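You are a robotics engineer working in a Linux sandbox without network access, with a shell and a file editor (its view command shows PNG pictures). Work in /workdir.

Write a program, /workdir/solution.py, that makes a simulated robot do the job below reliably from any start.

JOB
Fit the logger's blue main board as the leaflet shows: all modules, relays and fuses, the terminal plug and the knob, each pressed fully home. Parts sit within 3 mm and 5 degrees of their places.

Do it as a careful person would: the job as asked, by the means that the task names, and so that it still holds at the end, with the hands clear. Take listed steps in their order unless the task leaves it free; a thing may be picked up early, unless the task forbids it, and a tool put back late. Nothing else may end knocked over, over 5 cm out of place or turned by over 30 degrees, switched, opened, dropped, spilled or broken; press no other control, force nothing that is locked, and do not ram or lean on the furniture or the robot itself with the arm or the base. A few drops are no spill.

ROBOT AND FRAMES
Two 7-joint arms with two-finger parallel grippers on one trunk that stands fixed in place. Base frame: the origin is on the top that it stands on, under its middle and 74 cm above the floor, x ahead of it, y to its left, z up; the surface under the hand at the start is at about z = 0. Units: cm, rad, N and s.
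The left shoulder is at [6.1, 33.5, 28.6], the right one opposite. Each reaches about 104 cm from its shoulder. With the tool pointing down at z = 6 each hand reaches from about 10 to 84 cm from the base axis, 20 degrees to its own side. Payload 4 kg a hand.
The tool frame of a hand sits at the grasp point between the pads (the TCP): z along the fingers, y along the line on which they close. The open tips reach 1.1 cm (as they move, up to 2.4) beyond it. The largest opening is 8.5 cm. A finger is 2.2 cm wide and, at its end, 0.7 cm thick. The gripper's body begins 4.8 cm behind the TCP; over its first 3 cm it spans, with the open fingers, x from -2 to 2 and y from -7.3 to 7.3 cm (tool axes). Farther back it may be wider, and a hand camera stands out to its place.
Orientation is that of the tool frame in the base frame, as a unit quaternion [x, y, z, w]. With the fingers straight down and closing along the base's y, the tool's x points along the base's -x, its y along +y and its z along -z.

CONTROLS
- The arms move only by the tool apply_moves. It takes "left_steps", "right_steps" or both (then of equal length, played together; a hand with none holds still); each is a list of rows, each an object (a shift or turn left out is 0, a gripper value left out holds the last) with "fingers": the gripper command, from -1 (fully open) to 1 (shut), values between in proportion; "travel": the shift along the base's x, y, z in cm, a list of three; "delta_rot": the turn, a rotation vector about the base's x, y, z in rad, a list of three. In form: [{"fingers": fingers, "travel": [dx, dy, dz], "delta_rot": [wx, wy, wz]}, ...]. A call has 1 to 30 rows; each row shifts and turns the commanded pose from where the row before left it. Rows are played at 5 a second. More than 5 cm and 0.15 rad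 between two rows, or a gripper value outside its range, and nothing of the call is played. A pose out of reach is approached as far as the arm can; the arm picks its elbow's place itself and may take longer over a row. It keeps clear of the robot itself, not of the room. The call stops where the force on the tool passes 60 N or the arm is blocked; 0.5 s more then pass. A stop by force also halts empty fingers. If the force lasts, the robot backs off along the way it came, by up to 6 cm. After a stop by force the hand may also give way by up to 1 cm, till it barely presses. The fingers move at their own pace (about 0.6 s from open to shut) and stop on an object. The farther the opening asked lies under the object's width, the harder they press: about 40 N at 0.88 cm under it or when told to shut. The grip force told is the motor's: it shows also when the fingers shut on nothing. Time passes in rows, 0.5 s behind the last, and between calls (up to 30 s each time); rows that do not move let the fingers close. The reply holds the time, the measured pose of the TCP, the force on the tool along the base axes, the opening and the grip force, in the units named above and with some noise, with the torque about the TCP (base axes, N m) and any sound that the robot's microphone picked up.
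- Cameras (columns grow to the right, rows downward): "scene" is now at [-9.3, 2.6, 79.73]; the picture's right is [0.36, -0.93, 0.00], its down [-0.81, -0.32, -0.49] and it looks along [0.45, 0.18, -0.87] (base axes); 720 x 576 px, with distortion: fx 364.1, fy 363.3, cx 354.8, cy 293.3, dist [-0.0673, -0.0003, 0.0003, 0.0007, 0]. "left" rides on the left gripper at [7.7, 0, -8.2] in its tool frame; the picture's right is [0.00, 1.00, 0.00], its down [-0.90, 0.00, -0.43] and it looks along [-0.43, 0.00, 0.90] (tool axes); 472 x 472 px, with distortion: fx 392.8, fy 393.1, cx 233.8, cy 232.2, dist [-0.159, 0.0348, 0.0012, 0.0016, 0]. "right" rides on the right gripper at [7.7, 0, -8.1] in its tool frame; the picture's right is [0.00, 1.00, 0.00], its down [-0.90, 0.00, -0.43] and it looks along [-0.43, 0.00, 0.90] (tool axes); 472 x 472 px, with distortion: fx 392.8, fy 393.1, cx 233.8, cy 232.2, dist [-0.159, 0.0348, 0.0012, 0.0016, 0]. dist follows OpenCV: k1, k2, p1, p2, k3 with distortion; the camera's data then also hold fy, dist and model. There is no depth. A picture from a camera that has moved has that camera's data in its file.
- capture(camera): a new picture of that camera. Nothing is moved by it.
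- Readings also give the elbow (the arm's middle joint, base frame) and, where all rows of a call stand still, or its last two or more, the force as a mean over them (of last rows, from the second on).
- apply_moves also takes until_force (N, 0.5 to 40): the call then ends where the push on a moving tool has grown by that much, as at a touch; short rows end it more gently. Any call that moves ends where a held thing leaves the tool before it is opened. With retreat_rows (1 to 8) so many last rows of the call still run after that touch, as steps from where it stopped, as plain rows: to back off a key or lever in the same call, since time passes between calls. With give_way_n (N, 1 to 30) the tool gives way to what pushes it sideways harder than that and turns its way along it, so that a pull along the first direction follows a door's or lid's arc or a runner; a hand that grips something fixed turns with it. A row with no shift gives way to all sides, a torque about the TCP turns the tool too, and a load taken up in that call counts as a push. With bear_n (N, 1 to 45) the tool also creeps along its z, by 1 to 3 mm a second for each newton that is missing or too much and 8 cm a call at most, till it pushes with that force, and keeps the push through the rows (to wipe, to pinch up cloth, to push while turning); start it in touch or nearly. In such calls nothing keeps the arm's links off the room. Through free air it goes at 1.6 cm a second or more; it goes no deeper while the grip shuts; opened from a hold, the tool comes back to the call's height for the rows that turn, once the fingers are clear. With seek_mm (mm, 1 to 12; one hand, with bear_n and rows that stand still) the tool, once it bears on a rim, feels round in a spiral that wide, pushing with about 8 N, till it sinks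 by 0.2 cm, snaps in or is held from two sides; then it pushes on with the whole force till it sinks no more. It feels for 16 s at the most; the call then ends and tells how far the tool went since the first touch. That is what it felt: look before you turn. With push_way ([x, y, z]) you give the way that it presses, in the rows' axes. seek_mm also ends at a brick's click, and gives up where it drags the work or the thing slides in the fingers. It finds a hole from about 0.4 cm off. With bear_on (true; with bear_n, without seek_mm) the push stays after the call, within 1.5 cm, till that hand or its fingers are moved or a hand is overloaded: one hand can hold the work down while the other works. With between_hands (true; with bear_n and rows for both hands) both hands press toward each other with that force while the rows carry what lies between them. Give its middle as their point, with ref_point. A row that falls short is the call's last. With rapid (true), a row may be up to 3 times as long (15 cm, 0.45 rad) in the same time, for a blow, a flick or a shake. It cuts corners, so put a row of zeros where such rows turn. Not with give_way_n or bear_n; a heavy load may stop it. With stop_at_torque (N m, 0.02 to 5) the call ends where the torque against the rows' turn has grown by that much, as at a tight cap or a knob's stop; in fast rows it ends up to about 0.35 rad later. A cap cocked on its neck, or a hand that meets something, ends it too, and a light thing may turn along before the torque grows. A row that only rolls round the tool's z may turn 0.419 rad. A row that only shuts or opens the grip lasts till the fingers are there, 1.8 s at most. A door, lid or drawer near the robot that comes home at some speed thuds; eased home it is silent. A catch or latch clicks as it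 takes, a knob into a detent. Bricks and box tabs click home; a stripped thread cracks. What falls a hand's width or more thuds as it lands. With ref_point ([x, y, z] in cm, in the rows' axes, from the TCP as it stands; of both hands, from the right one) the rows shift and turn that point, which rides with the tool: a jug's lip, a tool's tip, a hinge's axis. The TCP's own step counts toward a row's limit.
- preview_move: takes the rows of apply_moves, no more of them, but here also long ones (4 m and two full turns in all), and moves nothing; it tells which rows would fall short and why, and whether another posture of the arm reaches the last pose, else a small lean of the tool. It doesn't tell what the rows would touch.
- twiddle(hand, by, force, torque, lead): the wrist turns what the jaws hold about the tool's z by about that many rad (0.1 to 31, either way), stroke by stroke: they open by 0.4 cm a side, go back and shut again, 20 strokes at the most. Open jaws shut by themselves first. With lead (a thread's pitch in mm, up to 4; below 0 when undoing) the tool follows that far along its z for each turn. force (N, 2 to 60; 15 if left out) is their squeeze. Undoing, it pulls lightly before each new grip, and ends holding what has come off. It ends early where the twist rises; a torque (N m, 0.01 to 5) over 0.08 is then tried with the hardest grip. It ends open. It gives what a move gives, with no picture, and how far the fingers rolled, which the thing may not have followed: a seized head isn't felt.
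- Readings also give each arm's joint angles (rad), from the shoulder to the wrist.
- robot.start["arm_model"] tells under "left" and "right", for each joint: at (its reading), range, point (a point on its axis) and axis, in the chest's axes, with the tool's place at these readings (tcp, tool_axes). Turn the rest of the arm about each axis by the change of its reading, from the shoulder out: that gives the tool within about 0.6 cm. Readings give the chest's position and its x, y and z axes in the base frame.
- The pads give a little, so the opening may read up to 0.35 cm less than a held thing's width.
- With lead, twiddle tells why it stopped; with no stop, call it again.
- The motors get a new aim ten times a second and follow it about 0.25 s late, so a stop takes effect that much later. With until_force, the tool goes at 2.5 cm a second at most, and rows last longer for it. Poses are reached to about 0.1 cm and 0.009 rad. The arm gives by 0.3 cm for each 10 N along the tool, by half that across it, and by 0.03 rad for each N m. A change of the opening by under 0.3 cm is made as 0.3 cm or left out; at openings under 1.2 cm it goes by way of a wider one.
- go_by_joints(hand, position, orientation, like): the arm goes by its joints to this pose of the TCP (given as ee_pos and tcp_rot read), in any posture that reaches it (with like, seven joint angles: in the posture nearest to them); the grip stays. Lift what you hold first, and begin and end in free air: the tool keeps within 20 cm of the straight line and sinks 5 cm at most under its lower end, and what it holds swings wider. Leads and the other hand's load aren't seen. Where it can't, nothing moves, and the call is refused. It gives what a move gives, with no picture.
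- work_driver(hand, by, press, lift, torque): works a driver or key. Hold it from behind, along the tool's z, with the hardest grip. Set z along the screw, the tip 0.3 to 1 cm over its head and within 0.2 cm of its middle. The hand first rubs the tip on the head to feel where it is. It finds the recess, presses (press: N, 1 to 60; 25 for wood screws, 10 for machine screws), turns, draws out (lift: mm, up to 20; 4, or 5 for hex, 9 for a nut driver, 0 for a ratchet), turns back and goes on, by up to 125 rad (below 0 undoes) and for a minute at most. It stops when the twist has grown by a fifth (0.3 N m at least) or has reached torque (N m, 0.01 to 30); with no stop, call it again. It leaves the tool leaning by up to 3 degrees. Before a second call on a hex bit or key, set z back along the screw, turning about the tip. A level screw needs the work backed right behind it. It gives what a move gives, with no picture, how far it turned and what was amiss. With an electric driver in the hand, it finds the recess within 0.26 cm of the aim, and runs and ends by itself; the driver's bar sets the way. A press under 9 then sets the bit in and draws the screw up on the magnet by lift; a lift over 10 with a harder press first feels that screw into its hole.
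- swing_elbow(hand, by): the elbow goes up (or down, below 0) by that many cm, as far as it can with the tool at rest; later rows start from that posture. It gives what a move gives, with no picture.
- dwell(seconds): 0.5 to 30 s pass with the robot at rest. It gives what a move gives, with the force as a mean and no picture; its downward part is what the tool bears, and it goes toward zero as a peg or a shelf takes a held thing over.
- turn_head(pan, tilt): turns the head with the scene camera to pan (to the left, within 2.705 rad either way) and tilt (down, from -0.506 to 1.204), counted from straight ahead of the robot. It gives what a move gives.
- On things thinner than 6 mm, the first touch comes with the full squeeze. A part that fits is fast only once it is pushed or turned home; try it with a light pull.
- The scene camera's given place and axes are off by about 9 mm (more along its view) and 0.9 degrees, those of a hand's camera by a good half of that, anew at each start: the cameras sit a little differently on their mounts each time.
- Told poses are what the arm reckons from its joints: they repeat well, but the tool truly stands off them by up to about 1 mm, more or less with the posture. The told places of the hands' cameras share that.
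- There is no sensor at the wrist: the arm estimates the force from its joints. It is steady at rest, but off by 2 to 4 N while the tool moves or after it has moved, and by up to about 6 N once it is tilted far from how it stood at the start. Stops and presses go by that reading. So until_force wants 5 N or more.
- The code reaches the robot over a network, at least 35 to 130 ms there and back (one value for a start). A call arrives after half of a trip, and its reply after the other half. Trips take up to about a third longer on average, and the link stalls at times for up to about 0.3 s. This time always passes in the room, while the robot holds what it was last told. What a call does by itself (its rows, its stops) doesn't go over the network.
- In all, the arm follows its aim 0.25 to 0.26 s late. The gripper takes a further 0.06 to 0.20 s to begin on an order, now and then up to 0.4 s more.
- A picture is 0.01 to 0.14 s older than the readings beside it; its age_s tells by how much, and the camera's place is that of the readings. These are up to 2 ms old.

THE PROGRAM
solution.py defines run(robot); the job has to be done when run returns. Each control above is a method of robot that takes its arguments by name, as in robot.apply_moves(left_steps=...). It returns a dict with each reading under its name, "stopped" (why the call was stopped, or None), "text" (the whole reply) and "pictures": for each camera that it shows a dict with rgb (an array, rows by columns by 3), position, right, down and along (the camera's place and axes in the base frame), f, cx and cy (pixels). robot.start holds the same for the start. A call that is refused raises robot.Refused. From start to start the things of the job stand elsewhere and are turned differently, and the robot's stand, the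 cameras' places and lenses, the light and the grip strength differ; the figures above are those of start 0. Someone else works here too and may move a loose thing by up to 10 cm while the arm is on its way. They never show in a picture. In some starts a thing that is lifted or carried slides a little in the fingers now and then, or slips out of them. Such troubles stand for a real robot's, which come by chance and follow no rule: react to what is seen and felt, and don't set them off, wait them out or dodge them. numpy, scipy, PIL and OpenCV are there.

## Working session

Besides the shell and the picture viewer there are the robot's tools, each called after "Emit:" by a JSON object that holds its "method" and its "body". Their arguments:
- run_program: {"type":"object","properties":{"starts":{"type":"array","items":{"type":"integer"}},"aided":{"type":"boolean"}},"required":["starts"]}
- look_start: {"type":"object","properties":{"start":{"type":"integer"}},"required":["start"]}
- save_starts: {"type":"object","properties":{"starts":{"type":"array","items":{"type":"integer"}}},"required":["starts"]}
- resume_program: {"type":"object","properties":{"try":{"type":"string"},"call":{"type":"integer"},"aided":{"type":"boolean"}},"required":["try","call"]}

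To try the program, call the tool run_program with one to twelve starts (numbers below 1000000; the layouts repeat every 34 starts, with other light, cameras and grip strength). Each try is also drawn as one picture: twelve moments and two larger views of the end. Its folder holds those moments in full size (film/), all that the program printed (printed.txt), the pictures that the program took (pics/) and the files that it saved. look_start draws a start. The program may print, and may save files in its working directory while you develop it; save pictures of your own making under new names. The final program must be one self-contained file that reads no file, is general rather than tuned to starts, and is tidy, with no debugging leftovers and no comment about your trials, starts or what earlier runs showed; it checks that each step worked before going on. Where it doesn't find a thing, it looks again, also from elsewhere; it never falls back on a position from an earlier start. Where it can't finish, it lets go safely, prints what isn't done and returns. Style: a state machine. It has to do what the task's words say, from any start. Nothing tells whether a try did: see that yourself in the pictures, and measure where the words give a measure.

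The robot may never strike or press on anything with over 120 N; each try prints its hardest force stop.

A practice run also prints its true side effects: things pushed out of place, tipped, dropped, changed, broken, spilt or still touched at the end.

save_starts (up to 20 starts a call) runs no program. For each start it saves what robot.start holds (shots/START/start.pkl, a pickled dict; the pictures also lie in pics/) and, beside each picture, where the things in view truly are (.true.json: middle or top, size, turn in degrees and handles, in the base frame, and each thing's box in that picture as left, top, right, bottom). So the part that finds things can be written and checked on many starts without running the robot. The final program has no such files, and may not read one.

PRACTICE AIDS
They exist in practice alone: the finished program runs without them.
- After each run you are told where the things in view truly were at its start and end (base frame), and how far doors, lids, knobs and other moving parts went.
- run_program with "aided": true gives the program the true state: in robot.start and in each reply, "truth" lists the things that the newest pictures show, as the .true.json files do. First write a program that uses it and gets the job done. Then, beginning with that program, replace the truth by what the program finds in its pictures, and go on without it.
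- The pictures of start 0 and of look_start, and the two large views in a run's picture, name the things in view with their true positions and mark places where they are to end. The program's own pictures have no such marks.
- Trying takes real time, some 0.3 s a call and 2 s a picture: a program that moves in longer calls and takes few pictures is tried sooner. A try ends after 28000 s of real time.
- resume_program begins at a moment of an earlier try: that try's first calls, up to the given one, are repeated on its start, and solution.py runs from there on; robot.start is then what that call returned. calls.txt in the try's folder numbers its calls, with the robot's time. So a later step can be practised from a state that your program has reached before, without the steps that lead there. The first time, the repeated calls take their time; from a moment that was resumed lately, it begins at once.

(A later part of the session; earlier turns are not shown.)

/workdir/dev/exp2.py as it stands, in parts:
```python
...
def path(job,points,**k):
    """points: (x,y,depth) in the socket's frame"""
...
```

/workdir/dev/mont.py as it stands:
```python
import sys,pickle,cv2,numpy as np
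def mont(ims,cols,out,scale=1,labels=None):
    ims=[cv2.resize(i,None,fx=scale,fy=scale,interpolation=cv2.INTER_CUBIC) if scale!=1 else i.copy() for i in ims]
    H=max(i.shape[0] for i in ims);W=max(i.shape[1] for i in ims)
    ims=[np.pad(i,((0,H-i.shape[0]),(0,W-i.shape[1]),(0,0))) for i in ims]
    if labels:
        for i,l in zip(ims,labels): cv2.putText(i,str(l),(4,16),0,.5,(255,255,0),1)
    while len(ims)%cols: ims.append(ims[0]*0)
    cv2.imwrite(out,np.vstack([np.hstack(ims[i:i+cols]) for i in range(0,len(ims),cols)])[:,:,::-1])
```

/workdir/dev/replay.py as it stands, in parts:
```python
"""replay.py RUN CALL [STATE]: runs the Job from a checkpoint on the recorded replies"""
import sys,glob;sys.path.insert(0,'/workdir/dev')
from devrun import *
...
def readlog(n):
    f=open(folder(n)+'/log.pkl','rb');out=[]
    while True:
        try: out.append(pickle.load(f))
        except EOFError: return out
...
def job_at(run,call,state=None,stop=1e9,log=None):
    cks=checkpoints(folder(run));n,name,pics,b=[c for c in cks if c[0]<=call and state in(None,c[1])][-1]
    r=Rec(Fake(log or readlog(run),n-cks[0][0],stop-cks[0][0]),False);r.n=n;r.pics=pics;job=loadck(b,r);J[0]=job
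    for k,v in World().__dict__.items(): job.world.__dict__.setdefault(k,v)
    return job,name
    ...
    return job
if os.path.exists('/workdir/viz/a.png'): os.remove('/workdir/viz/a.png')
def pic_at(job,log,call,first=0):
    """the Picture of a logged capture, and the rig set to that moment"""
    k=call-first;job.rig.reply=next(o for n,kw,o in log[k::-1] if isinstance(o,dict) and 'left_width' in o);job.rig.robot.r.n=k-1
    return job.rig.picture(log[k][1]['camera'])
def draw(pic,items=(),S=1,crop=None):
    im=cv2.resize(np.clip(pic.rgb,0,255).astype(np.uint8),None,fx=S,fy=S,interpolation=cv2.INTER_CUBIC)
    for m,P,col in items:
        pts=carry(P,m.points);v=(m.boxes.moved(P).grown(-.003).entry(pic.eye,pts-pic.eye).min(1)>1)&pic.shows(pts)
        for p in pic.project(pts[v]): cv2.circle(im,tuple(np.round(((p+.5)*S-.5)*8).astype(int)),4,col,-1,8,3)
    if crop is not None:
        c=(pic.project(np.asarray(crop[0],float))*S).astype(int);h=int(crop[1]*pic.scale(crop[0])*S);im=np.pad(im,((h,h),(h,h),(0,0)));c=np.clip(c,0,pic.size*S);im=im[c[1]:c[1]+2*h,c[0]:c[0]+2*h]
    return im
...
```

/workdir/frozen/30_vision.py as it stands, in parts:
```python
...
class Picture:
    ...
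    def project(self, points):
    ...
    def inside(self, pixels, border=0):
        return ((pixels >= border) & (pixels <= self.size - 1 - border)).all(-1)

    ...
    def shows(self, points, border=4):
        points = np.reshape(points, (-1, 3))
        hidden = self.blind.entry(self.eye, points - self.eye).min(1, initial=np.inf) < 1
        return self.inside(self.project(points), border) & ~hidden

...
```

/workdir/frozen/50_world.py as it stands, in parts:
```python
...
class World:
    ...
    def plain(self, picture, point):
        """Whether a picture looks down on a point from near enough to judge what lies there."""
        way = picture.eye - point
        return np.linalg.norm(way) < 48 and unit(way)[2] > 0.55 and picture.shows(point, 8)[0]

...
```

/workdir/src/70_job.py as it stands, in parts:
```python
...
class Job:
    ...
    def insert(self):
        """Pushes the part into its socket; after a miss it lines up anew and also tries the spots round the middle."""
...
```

```bash
cd /workdir && awk '/^\[next_step\]/{exit} 1' runs/037_start18/log.txt | cut -c1-150; grep -n "red fuse" runs/037_start18/log.txt | head; cat > /tmp/v.py <<'E'
import sys;sys.path.insert(0,'/workdir/dev')
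from replay import *
log=readlog('38_18');first=376
job,name=job_at('38_18',474,'find',log=log)
P=np.array([39.7,25.5,0.2])
print('interest at fuse',job.world.interest[np.linalg.norm(CELLS-P,axis=2)<1.5].max())
ims=[]
for k,(n,kw,o) in enumerate(log):
    if n=='capture' and 470<k+first<560:
        p=pic_at(job,log,k+first,first);u=p.project(P)
        vis=p.shows(P)[0];print(k+first,kw['camera'],u.round(),vis,job.world.plain(p,P),'dist %.0f'%np.linalg.norm(p.eye-P))
        if p.inside(u): ims.append(cv2.resize(draw(p,(),2,(P,6)),(240,240)));cv2.putText(ims[-1],str(k+first),(5,20),0,.6,(255,255,0))
while len(ims)%5: ims.append(ims[0]*0)
cv2.imwrite('/workdir/viz/a.png',np.vstack([np.hstack(ims[i:i+5]) for i in range(0,len(ims),5)])[...,::-1])
E
OMP_NUM_THREADS=1 python3 /tmp/v.py
```

```text
[survey] step None #0 pic 0 t 0 real 0 (robot 0)
   board ('(27.65 -7.61 -0.00 y-91.8 t0.0)', 'g858.4 q0.86 s0.79 n1348 sc0.82', ' TRUE d[ 1.15 -0.41  0.05] y-91 t0')
   leaflet (55.50 -14.00 0.00 y-91.7 t0.0)
   board ('(27.63 -7.74 -0.00 y-91.7 t0.0)', 'g869.2 q0.87 s0.78 n1326 sc0.82', ' TRUE d[ 1.13 -0.54  0.05] y-91 t0')
   leaflet (55.50 -14.00 0.00 y-90.8 t0.0)
[calibrate] step None #18 pic 18 t 34 real 32 (robot 19)
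   calib sup 0.85 [ 0.01 -0.08  0.33 -0.49 -0.22 -0.13] (26.75 -6.89 0.00 y-91.3 t0.0)
   calib sup 0.69 [-0.18 -0.18  0.24 -0.49 -0.45  0.08] (26.62 -7.19 0.00 y-91.6 t0.0)
   calib sup 0.85 [-0.16 -0.2   0.26 -0.52 -0.47  0.19] (26.62 -7.20 0.00 y-91.7 t0.0)
   calib sup 0.82 [-0.18 -0.2   0.27 -0.53 -0.45  0.16] (26.62 -7.20 0.00 y-91.6 t0.0)
   calib sup 0.78 [-0.01 -0.1   0.46 -0.17  0.19  0.12] (26.59 -6.69 0.00 y-91.7 t0.0)
   calib sup 0.66 [-0.02 -0.47  0.25 -0.17  0.45 -0.15] (26.49 -7.12 0.00 y-91.3 t0.0)
   calib sup 0.79 [-0.07 -0.51  0.25 -0.21  0.52 -0.22] (26.51 -7.12 0.00 y-91.2 t0.0)
   calib sup 0.79 [-0.05 -0.49  0.23 -0.2   0.4  -0.09] (26.52 -7.15 0.01 y-91.3 t0.0)
   calib sup 0.81 [-0.11  0.03 -0.97 -0.68 -0.18 -0.39] (26.52 -7.15 0.01 y-91.3 t0.0)
   leaflet (54.00 -13.50 0.00 y-90.8 t0.0)
[take_stock] step None #58 pic 58 t 130 real 91 (robot 65)
   + stand (27.63 26.40 -0.00 y-90.0 t0.0) TRUE d[ 0.13 -0.1   0.  ] y-90 t0 pic 61
   + display (28.25 18.06 -0.00 y0.8 t0.0) TRUE d[ 0.15 -0.04  0.03] y1 t0 pic 61
   + controller (23.05 38.19 -0.00 y-105.8 t0.0) TRUE d[ 0.15 -0.11 -0.03] y-105 t0 pic 61
   + relay (33.02 -40.23 1.08 y-165.2 t90.0) TRUE d[ 0.03  0.15 -0.02] y-165 t90 pic 66
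   + relay (37.80 -24.39 1.08 y-92.5 t90.0) TRUE d[-0.04  0.1  -0.02] y-92 t90 pic 66
   + driver (18.72 -30.34 -0.00 y136.4 t0.0) TRUE d[ 0.12  0.06 -0.06] y137 t0 pic 66
   + plug (22.29 -36.82 0.74 y-171.5 t90.0) TRUE d[ 0.12  0.11 -0.06] y-173 t90 pic 66
   + shunt (36.59 -31.09 -0.00 y75.2 t0.0) TRUE d[ 0.09  0.11 -0.03] y75 t0 pic 66
   + knob (13.95 -9.14 0.00 y68.3 t0.0) TRUE d[-0.05  0.16 -0.05] y69 t0 pic 69
581:Not fitted: relay, relay, red fuse, blue fuse, plug, knob (something is in the way over the socket).
interest at fuse 0.0
474 scene [203. 276.] True False dist 98
478 right [193. 620.] False False dist 81
480 right [ -1. 353.] False False dist 65
484 right [824. 823.] False False dist 63
487 right [ 153. -247.] False False dist 44
490 right [ 37. 452.] False False dist 55
492 right [-115.  435.] False False dist 68
495 right [-197.  266.] False False dist 71
498 right [722. 406.] False False dist 46
500 right [755. 629.] False False dist 49
502 right [-1000. -1000.] False False dist 32
507 scene [203. 276.] True False dist 98
510 right [720. 174.] False False dist 50
515 right [-186.  185.] False False dist 55
519 right [ 768. -210.] False False dist 35
522 right [-61. 288.] False False dist 32
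527 right [ 75. 617.] False False dist 85
532 right [460. -60.] False False dist 37
537 scene [ 42. 459.] True False dist 100
539 scene [406. 240.] True False dist 97
541 scene [202. 276.] True False dist 98
544 right [ -49. -256.] False False dist 43
547 right [-248.   -8.] False False dist 37
550 right [-245.  380.] False False dist 39
554 scene [202. 276.] True False dist 98
557 left [229. 223.] True True dist 31
559 left [220. 240.] True True dist 20
```

```bash
cd /workdir; ls; wc -l src/*
```

```text
bak
dev
frozen
pics
runs
shots
solution.py
src
start0
viz
    22 src/00_head.py
   165 src/10_geometry.py
    94 src/15_model.py
   190 src/20_things.py
   195 src/30_vision.py
   333 src/35_search.py
   338 src/40_arm.py
    78 src/45_room.py
   293 src/50_world.py
   235 src/55_plan.py
   132 src/60_rig.py
   164 src/65_moves.py
   523 src/70_job.py
  2762 total
```

```bash
cd /workdir; cat src/70_job.py
```

```text
# ---------------------------------------------------------------------------- the job

PATIENCE = 14       # setbacks allowed for each step
CLOSE, FAR = 17.0, 30.0     # how far a hand camera stays from what it measures, and from what it looks for
CLEAR_LEAD = 1.0    # the lead over its double that tells which way round a part lies
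STRAIGHT = 0.045    # a part that leans less than this counts as hanging straight
FEELING, SEEKING, SEATING, PRESSING = 7.0, 9.0, 20.0, 34.0    # forces
SPOTS = [np.zeros(3), *(0.22 * level(k * np.pi / 3) for k in (0, 3, 1, 4, 2, 5))]     # round a socket's middle
ROUGH_BOARD = looseness(np.eye(4), (1.0, 1.0, 1.0), (0.03, 0.03, 0.1))
FLAT_BOARD = looseness(np.eye(4), (3.0, 3.0, 0.02), (0.0005, 0.0005, 0.2))
KNOWN_BOARD = looseness(np.eye(4), (0.02, 0.02, 0.02), (0.0005, 0.0005, 0.0005))


class Job:
    """The state machine: each state does one stage of the job, checks it and returns the next state."""

    def __init__(self, robot):
        self.rig, self.world = Rig(robot), World()
        self.mover = Mover(self.rig, self.world)
        self.pan = robot.start["head pan, tilt"][0]
        self.step = self.part = self.move = self.trouble = None
        self.setbacks = self.moves = self.fumbles = self.misses = 0
        self.banned, self.duds, self.pressed, self.reviewed = set(), [], False, False

    def run(self):
        state = self.survey
        while state is not None:
            try:
                state = state()
            except Setback as setback:
                self.setbacks, self.trouble = self.setbacks + 1, setback
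                state = self.after_setback(state)

    def after_setback(self, state):
        print(f"Setback ({'overview' if self.step is None else STEPS[self.step][0]}): {self.trouble}.")
        if isinstance(self.trouble, Dropped) and self.mover.hold:
            for reach, worth in ((5, 0.3), (12, 0.03), (22, 0.005)):
                self.world.hint(self.mover.held_place()[:3, 3], reach, worth)
            self.mover.hold = None
        if self.setbacks > PATIENCE:
            return self.finish
        return state if self.step is None else self.recover

    @property
    def kind(self):
        return KINDS[STEPS[self.step][0]]

    # -------------------------------------------------------------- getting to know the table

    def scan(self):
        """Head pictures to both sides and, last, of the middle."""
        pictures = []
        for side in (-0.8, 0.8, 0.0):
            self.rig.turn_head(self.pan + side)
            pictures.append(self.rig.picture("scene"))
        return pictures

    def place_room(self, pictures):
        world = self.world
        world.table, world.leaflet = Table(pictures), None
        sighting = next(filter(None, map(world.place_board, pictures[::-1])), None)
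        if sighting:
            world.place_leaflet(pictures[-1])
        world.walls = world.table.walls(world.leaflet)
        return sighting

    def survey(self):
        """Finds table, board and leaflet with the head camera and parks the arms."""
        sighting = self.place_room(self.scan())
        self.mover.choose_rests()
        self.mover.park(*HANDS, floor=UNSEEN_FLOOR)
        if not sighting:
            raise Setback("the main board is not to be seen")
        self.pan = heading(self.world.board[:3, 3] - HEAD[:3])
        if not self.place_room(self.scan()) or self.world.leaflet is None:
            raise Setback("the main board or the leaflet is not to be seen")
        return self.calibrate

    def calibrate_hand(self, hand):
        rig, world, tried, pictures, fits = self.rig, self.world, [], [], []

        def novelty(cameras):
            turns = [np.einsum("nij,ij->n", cameras[:, :3, :3], picture.pose[:3, :3]) for picture in tried]
            return sum(4 * np.exp(trace - 3) for trace in turns)

        for _ in range(7):
            picture = self.mover.look(world.board[:3, 3] + 2.5 * EZ, 27, (0.55,) if pictures else (0, 0.3, 0.55),
                                      novelty, (hand,))
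            tried.append(picture)
            view = Evidence(picture, world.seen(picture))
            sighting = search([view], BOARD_KIND, world.board[:3, 3] + DECK * EZ, ROUGH_BOARD, 0.7)
            if sighting.fit.support > 0.5:
                pictures.append(picture)
                fits.append(sighting.fit)
                rig.mounts[hand], world.board = calibrate(pictures, fits, flattened(sighting.place), FLAT_BOARD)
            if len(fits) == 4:
                break
        misses = [difference(picture.told @ rig.mounts[hand] @ inverse(picture.pose) @ fit.place, world.board,
                             world.board[:3, 3])[:3] for picture, fit in zip(pictures, fits)]
        if len(fits) < 4 or np.abs(misses).max() > 0.3:
            raise Setback(f"the {hand} camera's pictures of the board do not agree")

    def calibrate(self):
        """Works out from pictures of the board how each camera sits on its mount."""
        rig, world = self.rig, self.world
        for hand in HANDS:
            self.calibrate_hand(hand)
        self.mover.park(*HANDS)
        pictures, board = self.scan(), world.board
        sighting = search([Evidence(pictures[-1], world.seen(pictures[-1]))], BOARD_KIND, board[:3, 3] + DECK * EZ,
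                          ROUGH_BOARD)
        rig.mounts["scene"] = calibrate(pictures[-1:], [sighting.fit], board, KNOWN_BOARD)[0]
        for picture in pictures:
            picture.pose = picture.told @ rig.mounts["scene"]
        world.place_leaflet(pictures[-1], 0)
        world.table, world.leaflet_margin = Table(pictures), 1.5
        world.walls = world.table.walls(world.leaflet)
        world.note_spots(pictures)
        return self.take_stock

    def look_at(self, spot):
        """Notes what lies round a spot of the table; returns the picture, unless no hand gets there."""
        try:
            picture = self.mover.look(spot + EZ, FAR, (0, 0.35, 0.7), lambda cameras: 3 * (1 + cameras[:, 2, 2]))
        except Unreachable:
            self.world.tick_off(spot)
            return None
        self.world.observe(picture)
        self.world.tick_off(spot, picture)
        return picture

    def take_stock(self):
        """Looks at all that stands out from the mat."""
        while self.world.missing() and (spot := self.world.best_spot(1.5)) is not None:
            self.look_at(spot)
        return self.next_step

    def review_room(self, picture):
        """Follows the board and the leaflet if they have been moved; tells whether the board shows in its old place."""
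        world, before = self.world, self.world.board
        bare = picture.behind(*(thing.solid for thing in world.things()[1:]))
        fit = fit_pose([bare], BOARD, before, ON_TABLE, (3, 2, 2))
        shift = np.linalg.norm(difference(fit.place, before, before[:3, 3]) * (1, 1, 1, 0, 0, 10))
        unmoved = fit.support > 0.45 and fit.count > 40 and shift < 0.4
        if not unmoved:
            sighting = world.place_board(picture)
            if sighting and (sighting.fit.support < 0.45 or sighting.fit.count < max(300, fit.count)):
                world.board = before
        world.place_leaflet(picture)
        return unmoved

    def overlook(self):
        """Parks the arms and notes with the head camera what has changed."""
        self.mover.park(*HANDS)
        picture = self.rig.picture("scene")
        self.review_room(picture)
        self.world.note_changes(picture)
        return self.find

    # -------------------------------------------------------------- one step of the leaflet

    def next_step(self):
        """Takes up the first step that isn't done."""
        self.step = next((step for step in range(len(STEPS)) if step not in self.world.fitted), None)
        self.setbacks = self.moves = self.fumbles = self.misses = 0
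        self.banned, self.duds, self.world.changes = set(), [], []
        return self.final_check if self.step is None else self.overlook

    def look_round(self, least, anywhere):
        """Looks at one spot after another until it sees each part of the step's kind, or something that may be it."""
        world, kind = self.world, self.kind
        while kind in world.missing() and (spot := world.best_spot(least)) is not None:
            picture = self.look_at(spot)
            if picture is not None and kind in world.missing():
                points = [point for point in world.suspects(picture, kind, anywhere)
                          if all(np.linalg.norm(point - dud) > 2.5 for dud in self.duds)]
                world.loose += [Thing(kind, kind.model.placed(np.eye(3), point), "unclear") for point in points[:1]]

    def find(self):
        """Searches the likely spots, then what the head camera shows anew, then the rest of the table.

        Of two like parts both are searched for, and one that lies on the board is taken first.
        """
        world = self.world
        for least, anywhere in ((0.6, False), (0.6, True), (0.15, True)):
            self.look_round(least, anywhere)
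            if self.kind not in world.missing():
                break
            self.mover.park(*HANDS)
            world.note_spots(self.scan())
            world.hint(world.board[:3, 3], 10, 0.01)
            for thing in world.loose:
                world.hint(thing.middle, 3, 0.03)
        else:
            self.duds = []
        if not world.of_kind(self.kind):
            raise Setback("it is nowhere to be seen")
        self.part = min(world.of_kind(self.kind), key=lambda part: (
            part.where != "unclear", not world.on_board(part.middle), not part.checked, part.where != "table"))
        return self.inspect

    def inspect(self):
        """Measures the part in close pictures until it is clear how it lies and which way round."""
        world, part, pictures = self.world, self.part, []

        def rate(cameras):
            cost = sameness(pictures, part.middle)(cameras)
            if part.kind.double is None or part.lead > CLEAR_LEAD:
                return cost
            telling = np.repeat([telling_apart(part.kind, part.place, eye) for eye in cameras[::8, :3, 3]], 8)
            return cost + 3 * (1 - telling / telling.max())

        def look(*arguments):
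            pictures.append(self.mover.look(part.middle, *arguments, without=part))
            if world.on_board(part.middle):
                world.register(pictures[-1])

        look(CLOSE + 3, (0, 0.3, 0.6), lambda cameras: 3 + 3 * cameras[:, 2, 2])
        world.observe(pictures[0], None if part.where == "table" else part)
        if part not in world.loose:
            raise Setback("it is no longer where it was")
        for _ in range(3):
            look(CLOSE, (0.5, 0.8, 1.1), rate)
            sighting, lead = world.measure(part, pictures)
            if sighting.score < LIKELY or lead > CLEAR_LEAD:
                break
        if sighting.score < LIKELY:
            self.duds.append(part.middle)
            world.forget(part)
            world.hint(part.middle, 11, 0.02)
            world.observe(pictures[-1])
            raise Setback("it can't be made out")
        part.place, part.lead = sighting.place, min(lead, 2 * CLEAR_LEAD)
        world.settle(part, self.step, pictures)
        return self.press if part.where == "board" else self.plan

    def plan(self):
        """Chooses the next move of the part."""
        world, part = self.world, self.part
        self.review_room(self.rig.picture("scene"))
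        self.move, self.moves, start = None, self.moves + 1, Station(part.place, part.where)
        if self.moves > 2 * PATIENCE:
            raise Setback("it does not come to lie so that it can be fitted")
        if self.fumbles % 3 < 2:
            self.move = self.mover.planner(part.kind, part, banned=self.banned).plan(start, world.goals(self.step))
        if self.move is None:
            rough = list(rough_clasps(part.kind.model, part.place))
            self.move = self.mover.planner(part.kind, part, rough=rough).tumble(start)
        self.fumbles += 1
        if self.move is None:
            self.banned = set()
            raise Setback("there is no way to take it")
        return self.approach

    def standoff(self, station, grip):
        """The tool pose from which the hand has a free way to the part at a station."""
        tool = self.mover.planner(self.kind, self.part).passage(self.move.hand, station, grip, self.move.width, SLACK)
        if tool is None:
            raise Setback("there is no room for the fingers")
        return tool

    def approach(self):
        """Checks from above that the part is still there, and brings the open fingers down round it."""
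        rig, world, part, move, hand = self.rig, self.world, self.part, self.move, self.move.hand
        rig.open(hand, move.width + GAPE)
        self.mover.travel(hand, move.postures[0])
        picture = rig.picture(hand)
        self.banned.add(move.key)
        if not world.confirm(part, picture):
            raise Setback("it doesn't show where it was measured")
        world.observe(picture, part)
        rig.glide(hand, self.standoff(Station(part.place, part.where), move.grip))
        if rig.sink(hand, raised(part.place @ move.grip, -part.bite), 10) > 0.3:
            raise Setback("the fingers met something on their way to the part")
        return self.pick

    def pick(self):
        """Grips the part, notes how it looks in the fingers and lifts it."""
        rig, world, part, move, hand = self.rig, self.world, self.part, self.move, self.move.hand
        rig.open(hand, 0)
        tool = rig.tool(hand)
        expected = tool @ pinched(inverse(tool) @ raised(part.place, part.bite), move.grip)
        fit, model = fit_gripped(world.masked(rig.picture(hand), part), self.kind.model, tool, expected)
        as_planned = -0.4 < rig.width(hand) - move.width < 0.25 and fit.support > 0.35
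        if not (as_planned or move.rough and rig.width(hand) > 0.15):
            rig.open(hand, move.width + GAPE)
            raise Setback("the fingers did not close on the part as planned")
        self.mover.hold = Hold(hand, part, rig.width(hand), inverse(tool) @ fit.place, model)
        world.forget(part)
        if rig.rise(hand, STANDOFF):
            raise Setback("the part would not lift")
        self.banned.discard(move.key)
        self.fumbles = 0
        return self.carry

    def measure_hold(self):
        """Follows the part in the fingers; returns the hand's picture and whether the part shows in it."""
        hold = self.mover.hold
        self.mover.check_hold()
        picture, tool = self.rig.picture(hold.hand), self.rig.tool(hold.hand)
        fit = fit_held(self.world.masked(picture), hold.model, tool, tool @ hold.offset)
        if fit.support > 0.4:
            hold.offset = inverse(tool) @ fit.place
        return picture, fit.support > 0.4

    def without_part(self, picture, margin):
        return picture.behind(self.kind.model.solid.grown(margin).moved(self.mover.held_place()))

    def carry(self):
        """Takes the part to above its next station."""
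        self.mover.travel(self.move.hand, self.move.postures[1])
        return self.watch if self.move.end.where == "board" else self.set_down

    def watch(self):
        """Brings the free hand's camera to the side of the socket, if there is room for it."""
        with suppress(Unreachable):
            self.mover.watch(self.move.end.place)
        return self.line_up

    def let_go(self, station):
        """Opens the fingers and draws the hand back; the part is then at the station."""
        rig, mover, hand = self.rig, self.mover, self.move.hand
        place, grip = mover.held_place(), inverse(mover.hold.offset)
        clear = mover.planner(self.kind).passage(hand, Station(place, station.where), grip, self.move.width, SLACK)
        self.part = Thing(self.kind, station.place, station.where, True, mover.hold.part.lead)
        self.world.loose.append(self.part)
        mover.hold, self.pressed = None, False
        rig.open(hand, self.move.width + GAPE)
        rig.glide(hand, raised(rig.aims[hand], STANDOFF) if clear is None else clear, 1.0)

    def set_down(self):
        """Lowers the part till it touches the table."""
        rig, mover, world, move, hand = self.rig, self.mover, self.world, self.move, self.move.hand
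        world.observe(self.without_part(self.measure_hold()[0], 0.6))
        grip, hover = inverse(mover.hold.offset), Station(raised(move.end.place, 0.3))
        self.standoff(hover, grip)
        if rig.sink(hand, hover.place @ grip, 8) < 0.15:
            rig.rise(hand, -0.8, 0.06, until_force=5)
        rig.ease_off(hand)
        if mover.shape(hand, 0).moved(rig.tool(hand)).bottom() > 0.9:
            world.note_obstacle(mover.held_place()[:3, 3])
            raise Setback("something is under the part")
        self.let_go(move.end)
        return self.overlook if self.kind in world.missing() else self.inspect

    def sight_socket(self):
        """Measures the held part and its socket in the same pictures; tells whether the board shows in them."""
        rig, world, end, hold = self.rig, self.world, self.move.end, self.mover.hold
        before = hold.offset
        own, held = self.measure_hold()
        boards = [world.sight_board(self.without_part(own, 0.1))]
        if boards[0] is not None:
            end.place = boards[0] @ end.socket
        if not self.mover.is_parked(OTHER[hold.hand]):
            side, tool = rig.picture(OTHER[hold.hand]), rig.tool(hold.hand)
            boards.append(world.sight_board(self.without_part(side, 0.5)))
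            if boards[1] is not None:
                side.pose = end.place @ inverse(boards[1] @ end.socket) @ side.pose
                fit = fit_watched([world.masked(own), world.masked(side)], self.kind.model, hold.model, tool,
                                  tool @ hold.offset, tool @ before)
                if fit.support > 0.55:
                    held, hold.offset = True, inverse(tool) @ fit.place
        if not held:
            raise Setback("the part is not in the fingers as it should be")
        self.standoff(end, inverse(hold.offset))
        return any(board is not None for board in boards)

    def steer(self, depth, aside=(0, 0, 0), step=0.8, **options):
        """Sends the held part to a depth below the rim of its socket."""
        place = raised(self.move.end.place @ pose(place=aside), self.kind.lead - depth)
        return self.rig.glide(self.move.hand, place @ inverse(self.mover.hold.offset), step, **options)

    def in_socket(self):
        """Where the held part is: across its socket, and below the rim."""
        x, y, z = (inverse(self.move.end.place) @ self.mover.held_place())[:3, 3]
        return np.array([x, y, 0.0]), self.kind.lead - z

    def line_up(self):
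        """Brings the part over its socket and measures both again from there, until it is found to hang straight."""
        if self.in_socket()[1] > -2:
            self.rig.rise(self.move.hand, self.in_socket()[1] + 1.2)
        if not self.sight_socket() and not self.review_room(self.rig.picture("scene")):
            raise Setback("the board doesn't show where it was")
        for _ in range(3):
            if self.steer(-0.8, until_force=10):
                raise Setback("something is in the way over the socket")
            self.sight_socket()
            if self.mover.held_place()[2, 2] > np.cos(STRAIGHT):
                break
        self.steer(-0.35, until_force=FEELING)
        self.rig.snapped = False
        return self.insert

    def push(self, aside):
        """Pushes the held part down at a spot of its socket; tells whether it has gone in."""
        rig, lead = self.rig, self.kind.lead
        for force in (SEATING, 1.4 * SEATING):
            self.steer(lead + force * GIVE, aside, 0.1, until_force=force)
            if rig.snapped:
                return True
            if self.in_socket()[1] > 0.3 * lead:
                self.sight_socket()
            aside, depth = self.in_socket()
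            if depth > lead + 0.3:
                raise Setback("the part has passed by its socket")
            if depth < 0.3 * lead or np.linalg.norm(aside) > 0.35:
                return False
        return True

    def feel(self):
        """Feels round for the socket from where the held part has stalled, and pushes on from there."""
        self.rig.seek(self.move.hand, SEEKING)
        return self.push(self.in_socket()[0])

    def insert(self):
        """Pushes the part into its socket; after a miss it lines up anew and also tries the spots round the middle."""
        end, again = self.move.end, self.misses % 2
        for index, aside in enumerate(SPOTS if again else SPOTS[:1]):
            if index:
                self.rig.rise(self.move.hand, self.in_socket()[1] + 0.3)
                self.steer(-0.3, aside)
            if self.push(aside) or (not index and self.feel()):
                self.rig.ease_off(self.move.hand)
                self.let_go(end)
                return self.verify
        self.misses += 1
        if not again:
            return self.line_up
        self.banned.add(self.move.key)
        self.mover.hold.part.lead = -CLEAR_LEAD * (self.misses % 4 == 0)
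        raise Setback("the part does not go into its socket")

    def press(self):
        """Pushes the part home from above with the shut fingers."""
        rig, model = self.rig, self.kind.model
        top = self.world.seat(self.step) @ pose(place=(self.kind.clasps[0].frame[0, 3], 0, model.high[2]))
        tools = [(3 * abs(lean) + (quarter % 2 == 0), top @ pose(turn(EZ * quarter * np.pi / 2) @ turn(EY * lean)
                                                                @ FINGERS_DOWN) @ pose(place=-EZ * tip_reach(0)))
                 for quarter in range(4) for lean in (0, -0.3, 0.3)]
        hand = self.mover.reach([(cost, hand, raised(tool, 4)) for cost, tool in tools for hand in HANDS],
                                0, self.part, 0.1, 3.6)
        rig.snapped, self.pressed = False, True
        rig.rise(hand, -3.0, until_force=10)
        rig.rise(hand, -1.3 - PRESSING * GIVE, 0.1, until_force=PRESSING)
        rig.rise(hand, 5.0)
        return self.verify

    def verify(self):
        """Measures how the part sits on the board; it is home once it is down and has snapped or been pressed."""
        world, pictures, middle = self.world, [], carry(self.world.seat(self.step), self.kind.model.middle)
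        while len(pictures) < 2:
            picture = self.mover.look(middle, CLOSE, (0.75, 0.95), sameness(pictures, middle), without=self.part)
            pictures.append(picture)
            if not world.register(picture):
                continue
            height = world.height_over_seat(self.step, picture, self.part)
            if height is not None and height < 0.2 and (self.rig.snapped or self.pressed):
                world.forget(self.part)
                world.fitted.add(self.step)
                return self.next_step
            if height is not None and height < self.kind.lead - 0.25 and not self.pressed:
                return self.press
        raise Setback("the part is not home")

    # -------------------------------------------------------------- setbacks and the end

    def back_off(self):
        """Raises each hand that is low over the table."""
        for hand in HANDS:
            tool = self.rig.tool(hand)
            height = self.mover.shape(hand, 0).moved(tool).bottom()
            if height < 7:
                self.rig.glide(hand, raised(tool, 7.5 - height), 1.0)

    def recover(self):
        """Gets clear, lays down a part that is still held and starts the step anew."""
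        mover, hold = self.mover, self.mover.hold
        self.back_off()
        if hold is None:
            return self.overlook
        self.review_room(self.rig.picture("scene"))
        mover.check_hold()
        self.move = mover.planner(self.kind).set_aside(hold.hand, mover.held_place(), inverse(hold.offset), hold.width)
        if self.move is None:
            raise Setback("there is no place to lay the part down")
        return self.carry

    def final_check(self):
        """Looks over the whole board from two sides and presses again what doesn't show as home."""
        world, pictures = self.world, []
        doubtful, middle = set(world.fitted), world.board[:3, 3] + 3 * EZ
        while doubtful and len(pictures) < 4 and not self.reviewed:
            picture = self.mover.look(middle, 22, (0.55, 0.75), sameness(pictures, middle))
            pictures.append(picture)
            world.register(picture)
            heights = {step: world.height_over_seat(step, picture) for step in doubtful}
            doubtful = {step for step, height in heights.items() if height is None or height > 0.22}
        if self.reviewed or not doubtful:
            return self.finish
        self.reviewed = True
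        world.fitted -= doubtful
        world.loose += [Thing(KINDS[STEPS[step][0]], world.seat(step), "board", True, CLEAR_LEAD) for step in doubtful]
        return self.next_step

    def finish(self):
        """Lets go, takes the hands away and tells what is left undone."""
        rig, mover = self.rig, self.mover
        try:
            if mover.hold:
                hand = mover.hold.hand
                rig.sink(hand, raised(rig.tool(hand), -mover.shape(hand, 0).moved(rig.tool(hand)).bottom()), FEELING)
                mover.hold = None
                rig.open(hand, min(rig.width(hand) + GAPE, FULL_OPENING))
            self.back_off()
            mover.park(*HANDS)
        except Setback as setback:
            print(f"The arms could not be parked: {setback}.")
        undone = [name for step, (name, _, _) in enumerate(STEPS) if step not in self.world.fitted]
        print(f"Not fitted: {', '.join(undone)} ({self.trouble})." if undone else "All parts are fitted.")


def run(robot):
    Job(robot).run()
```

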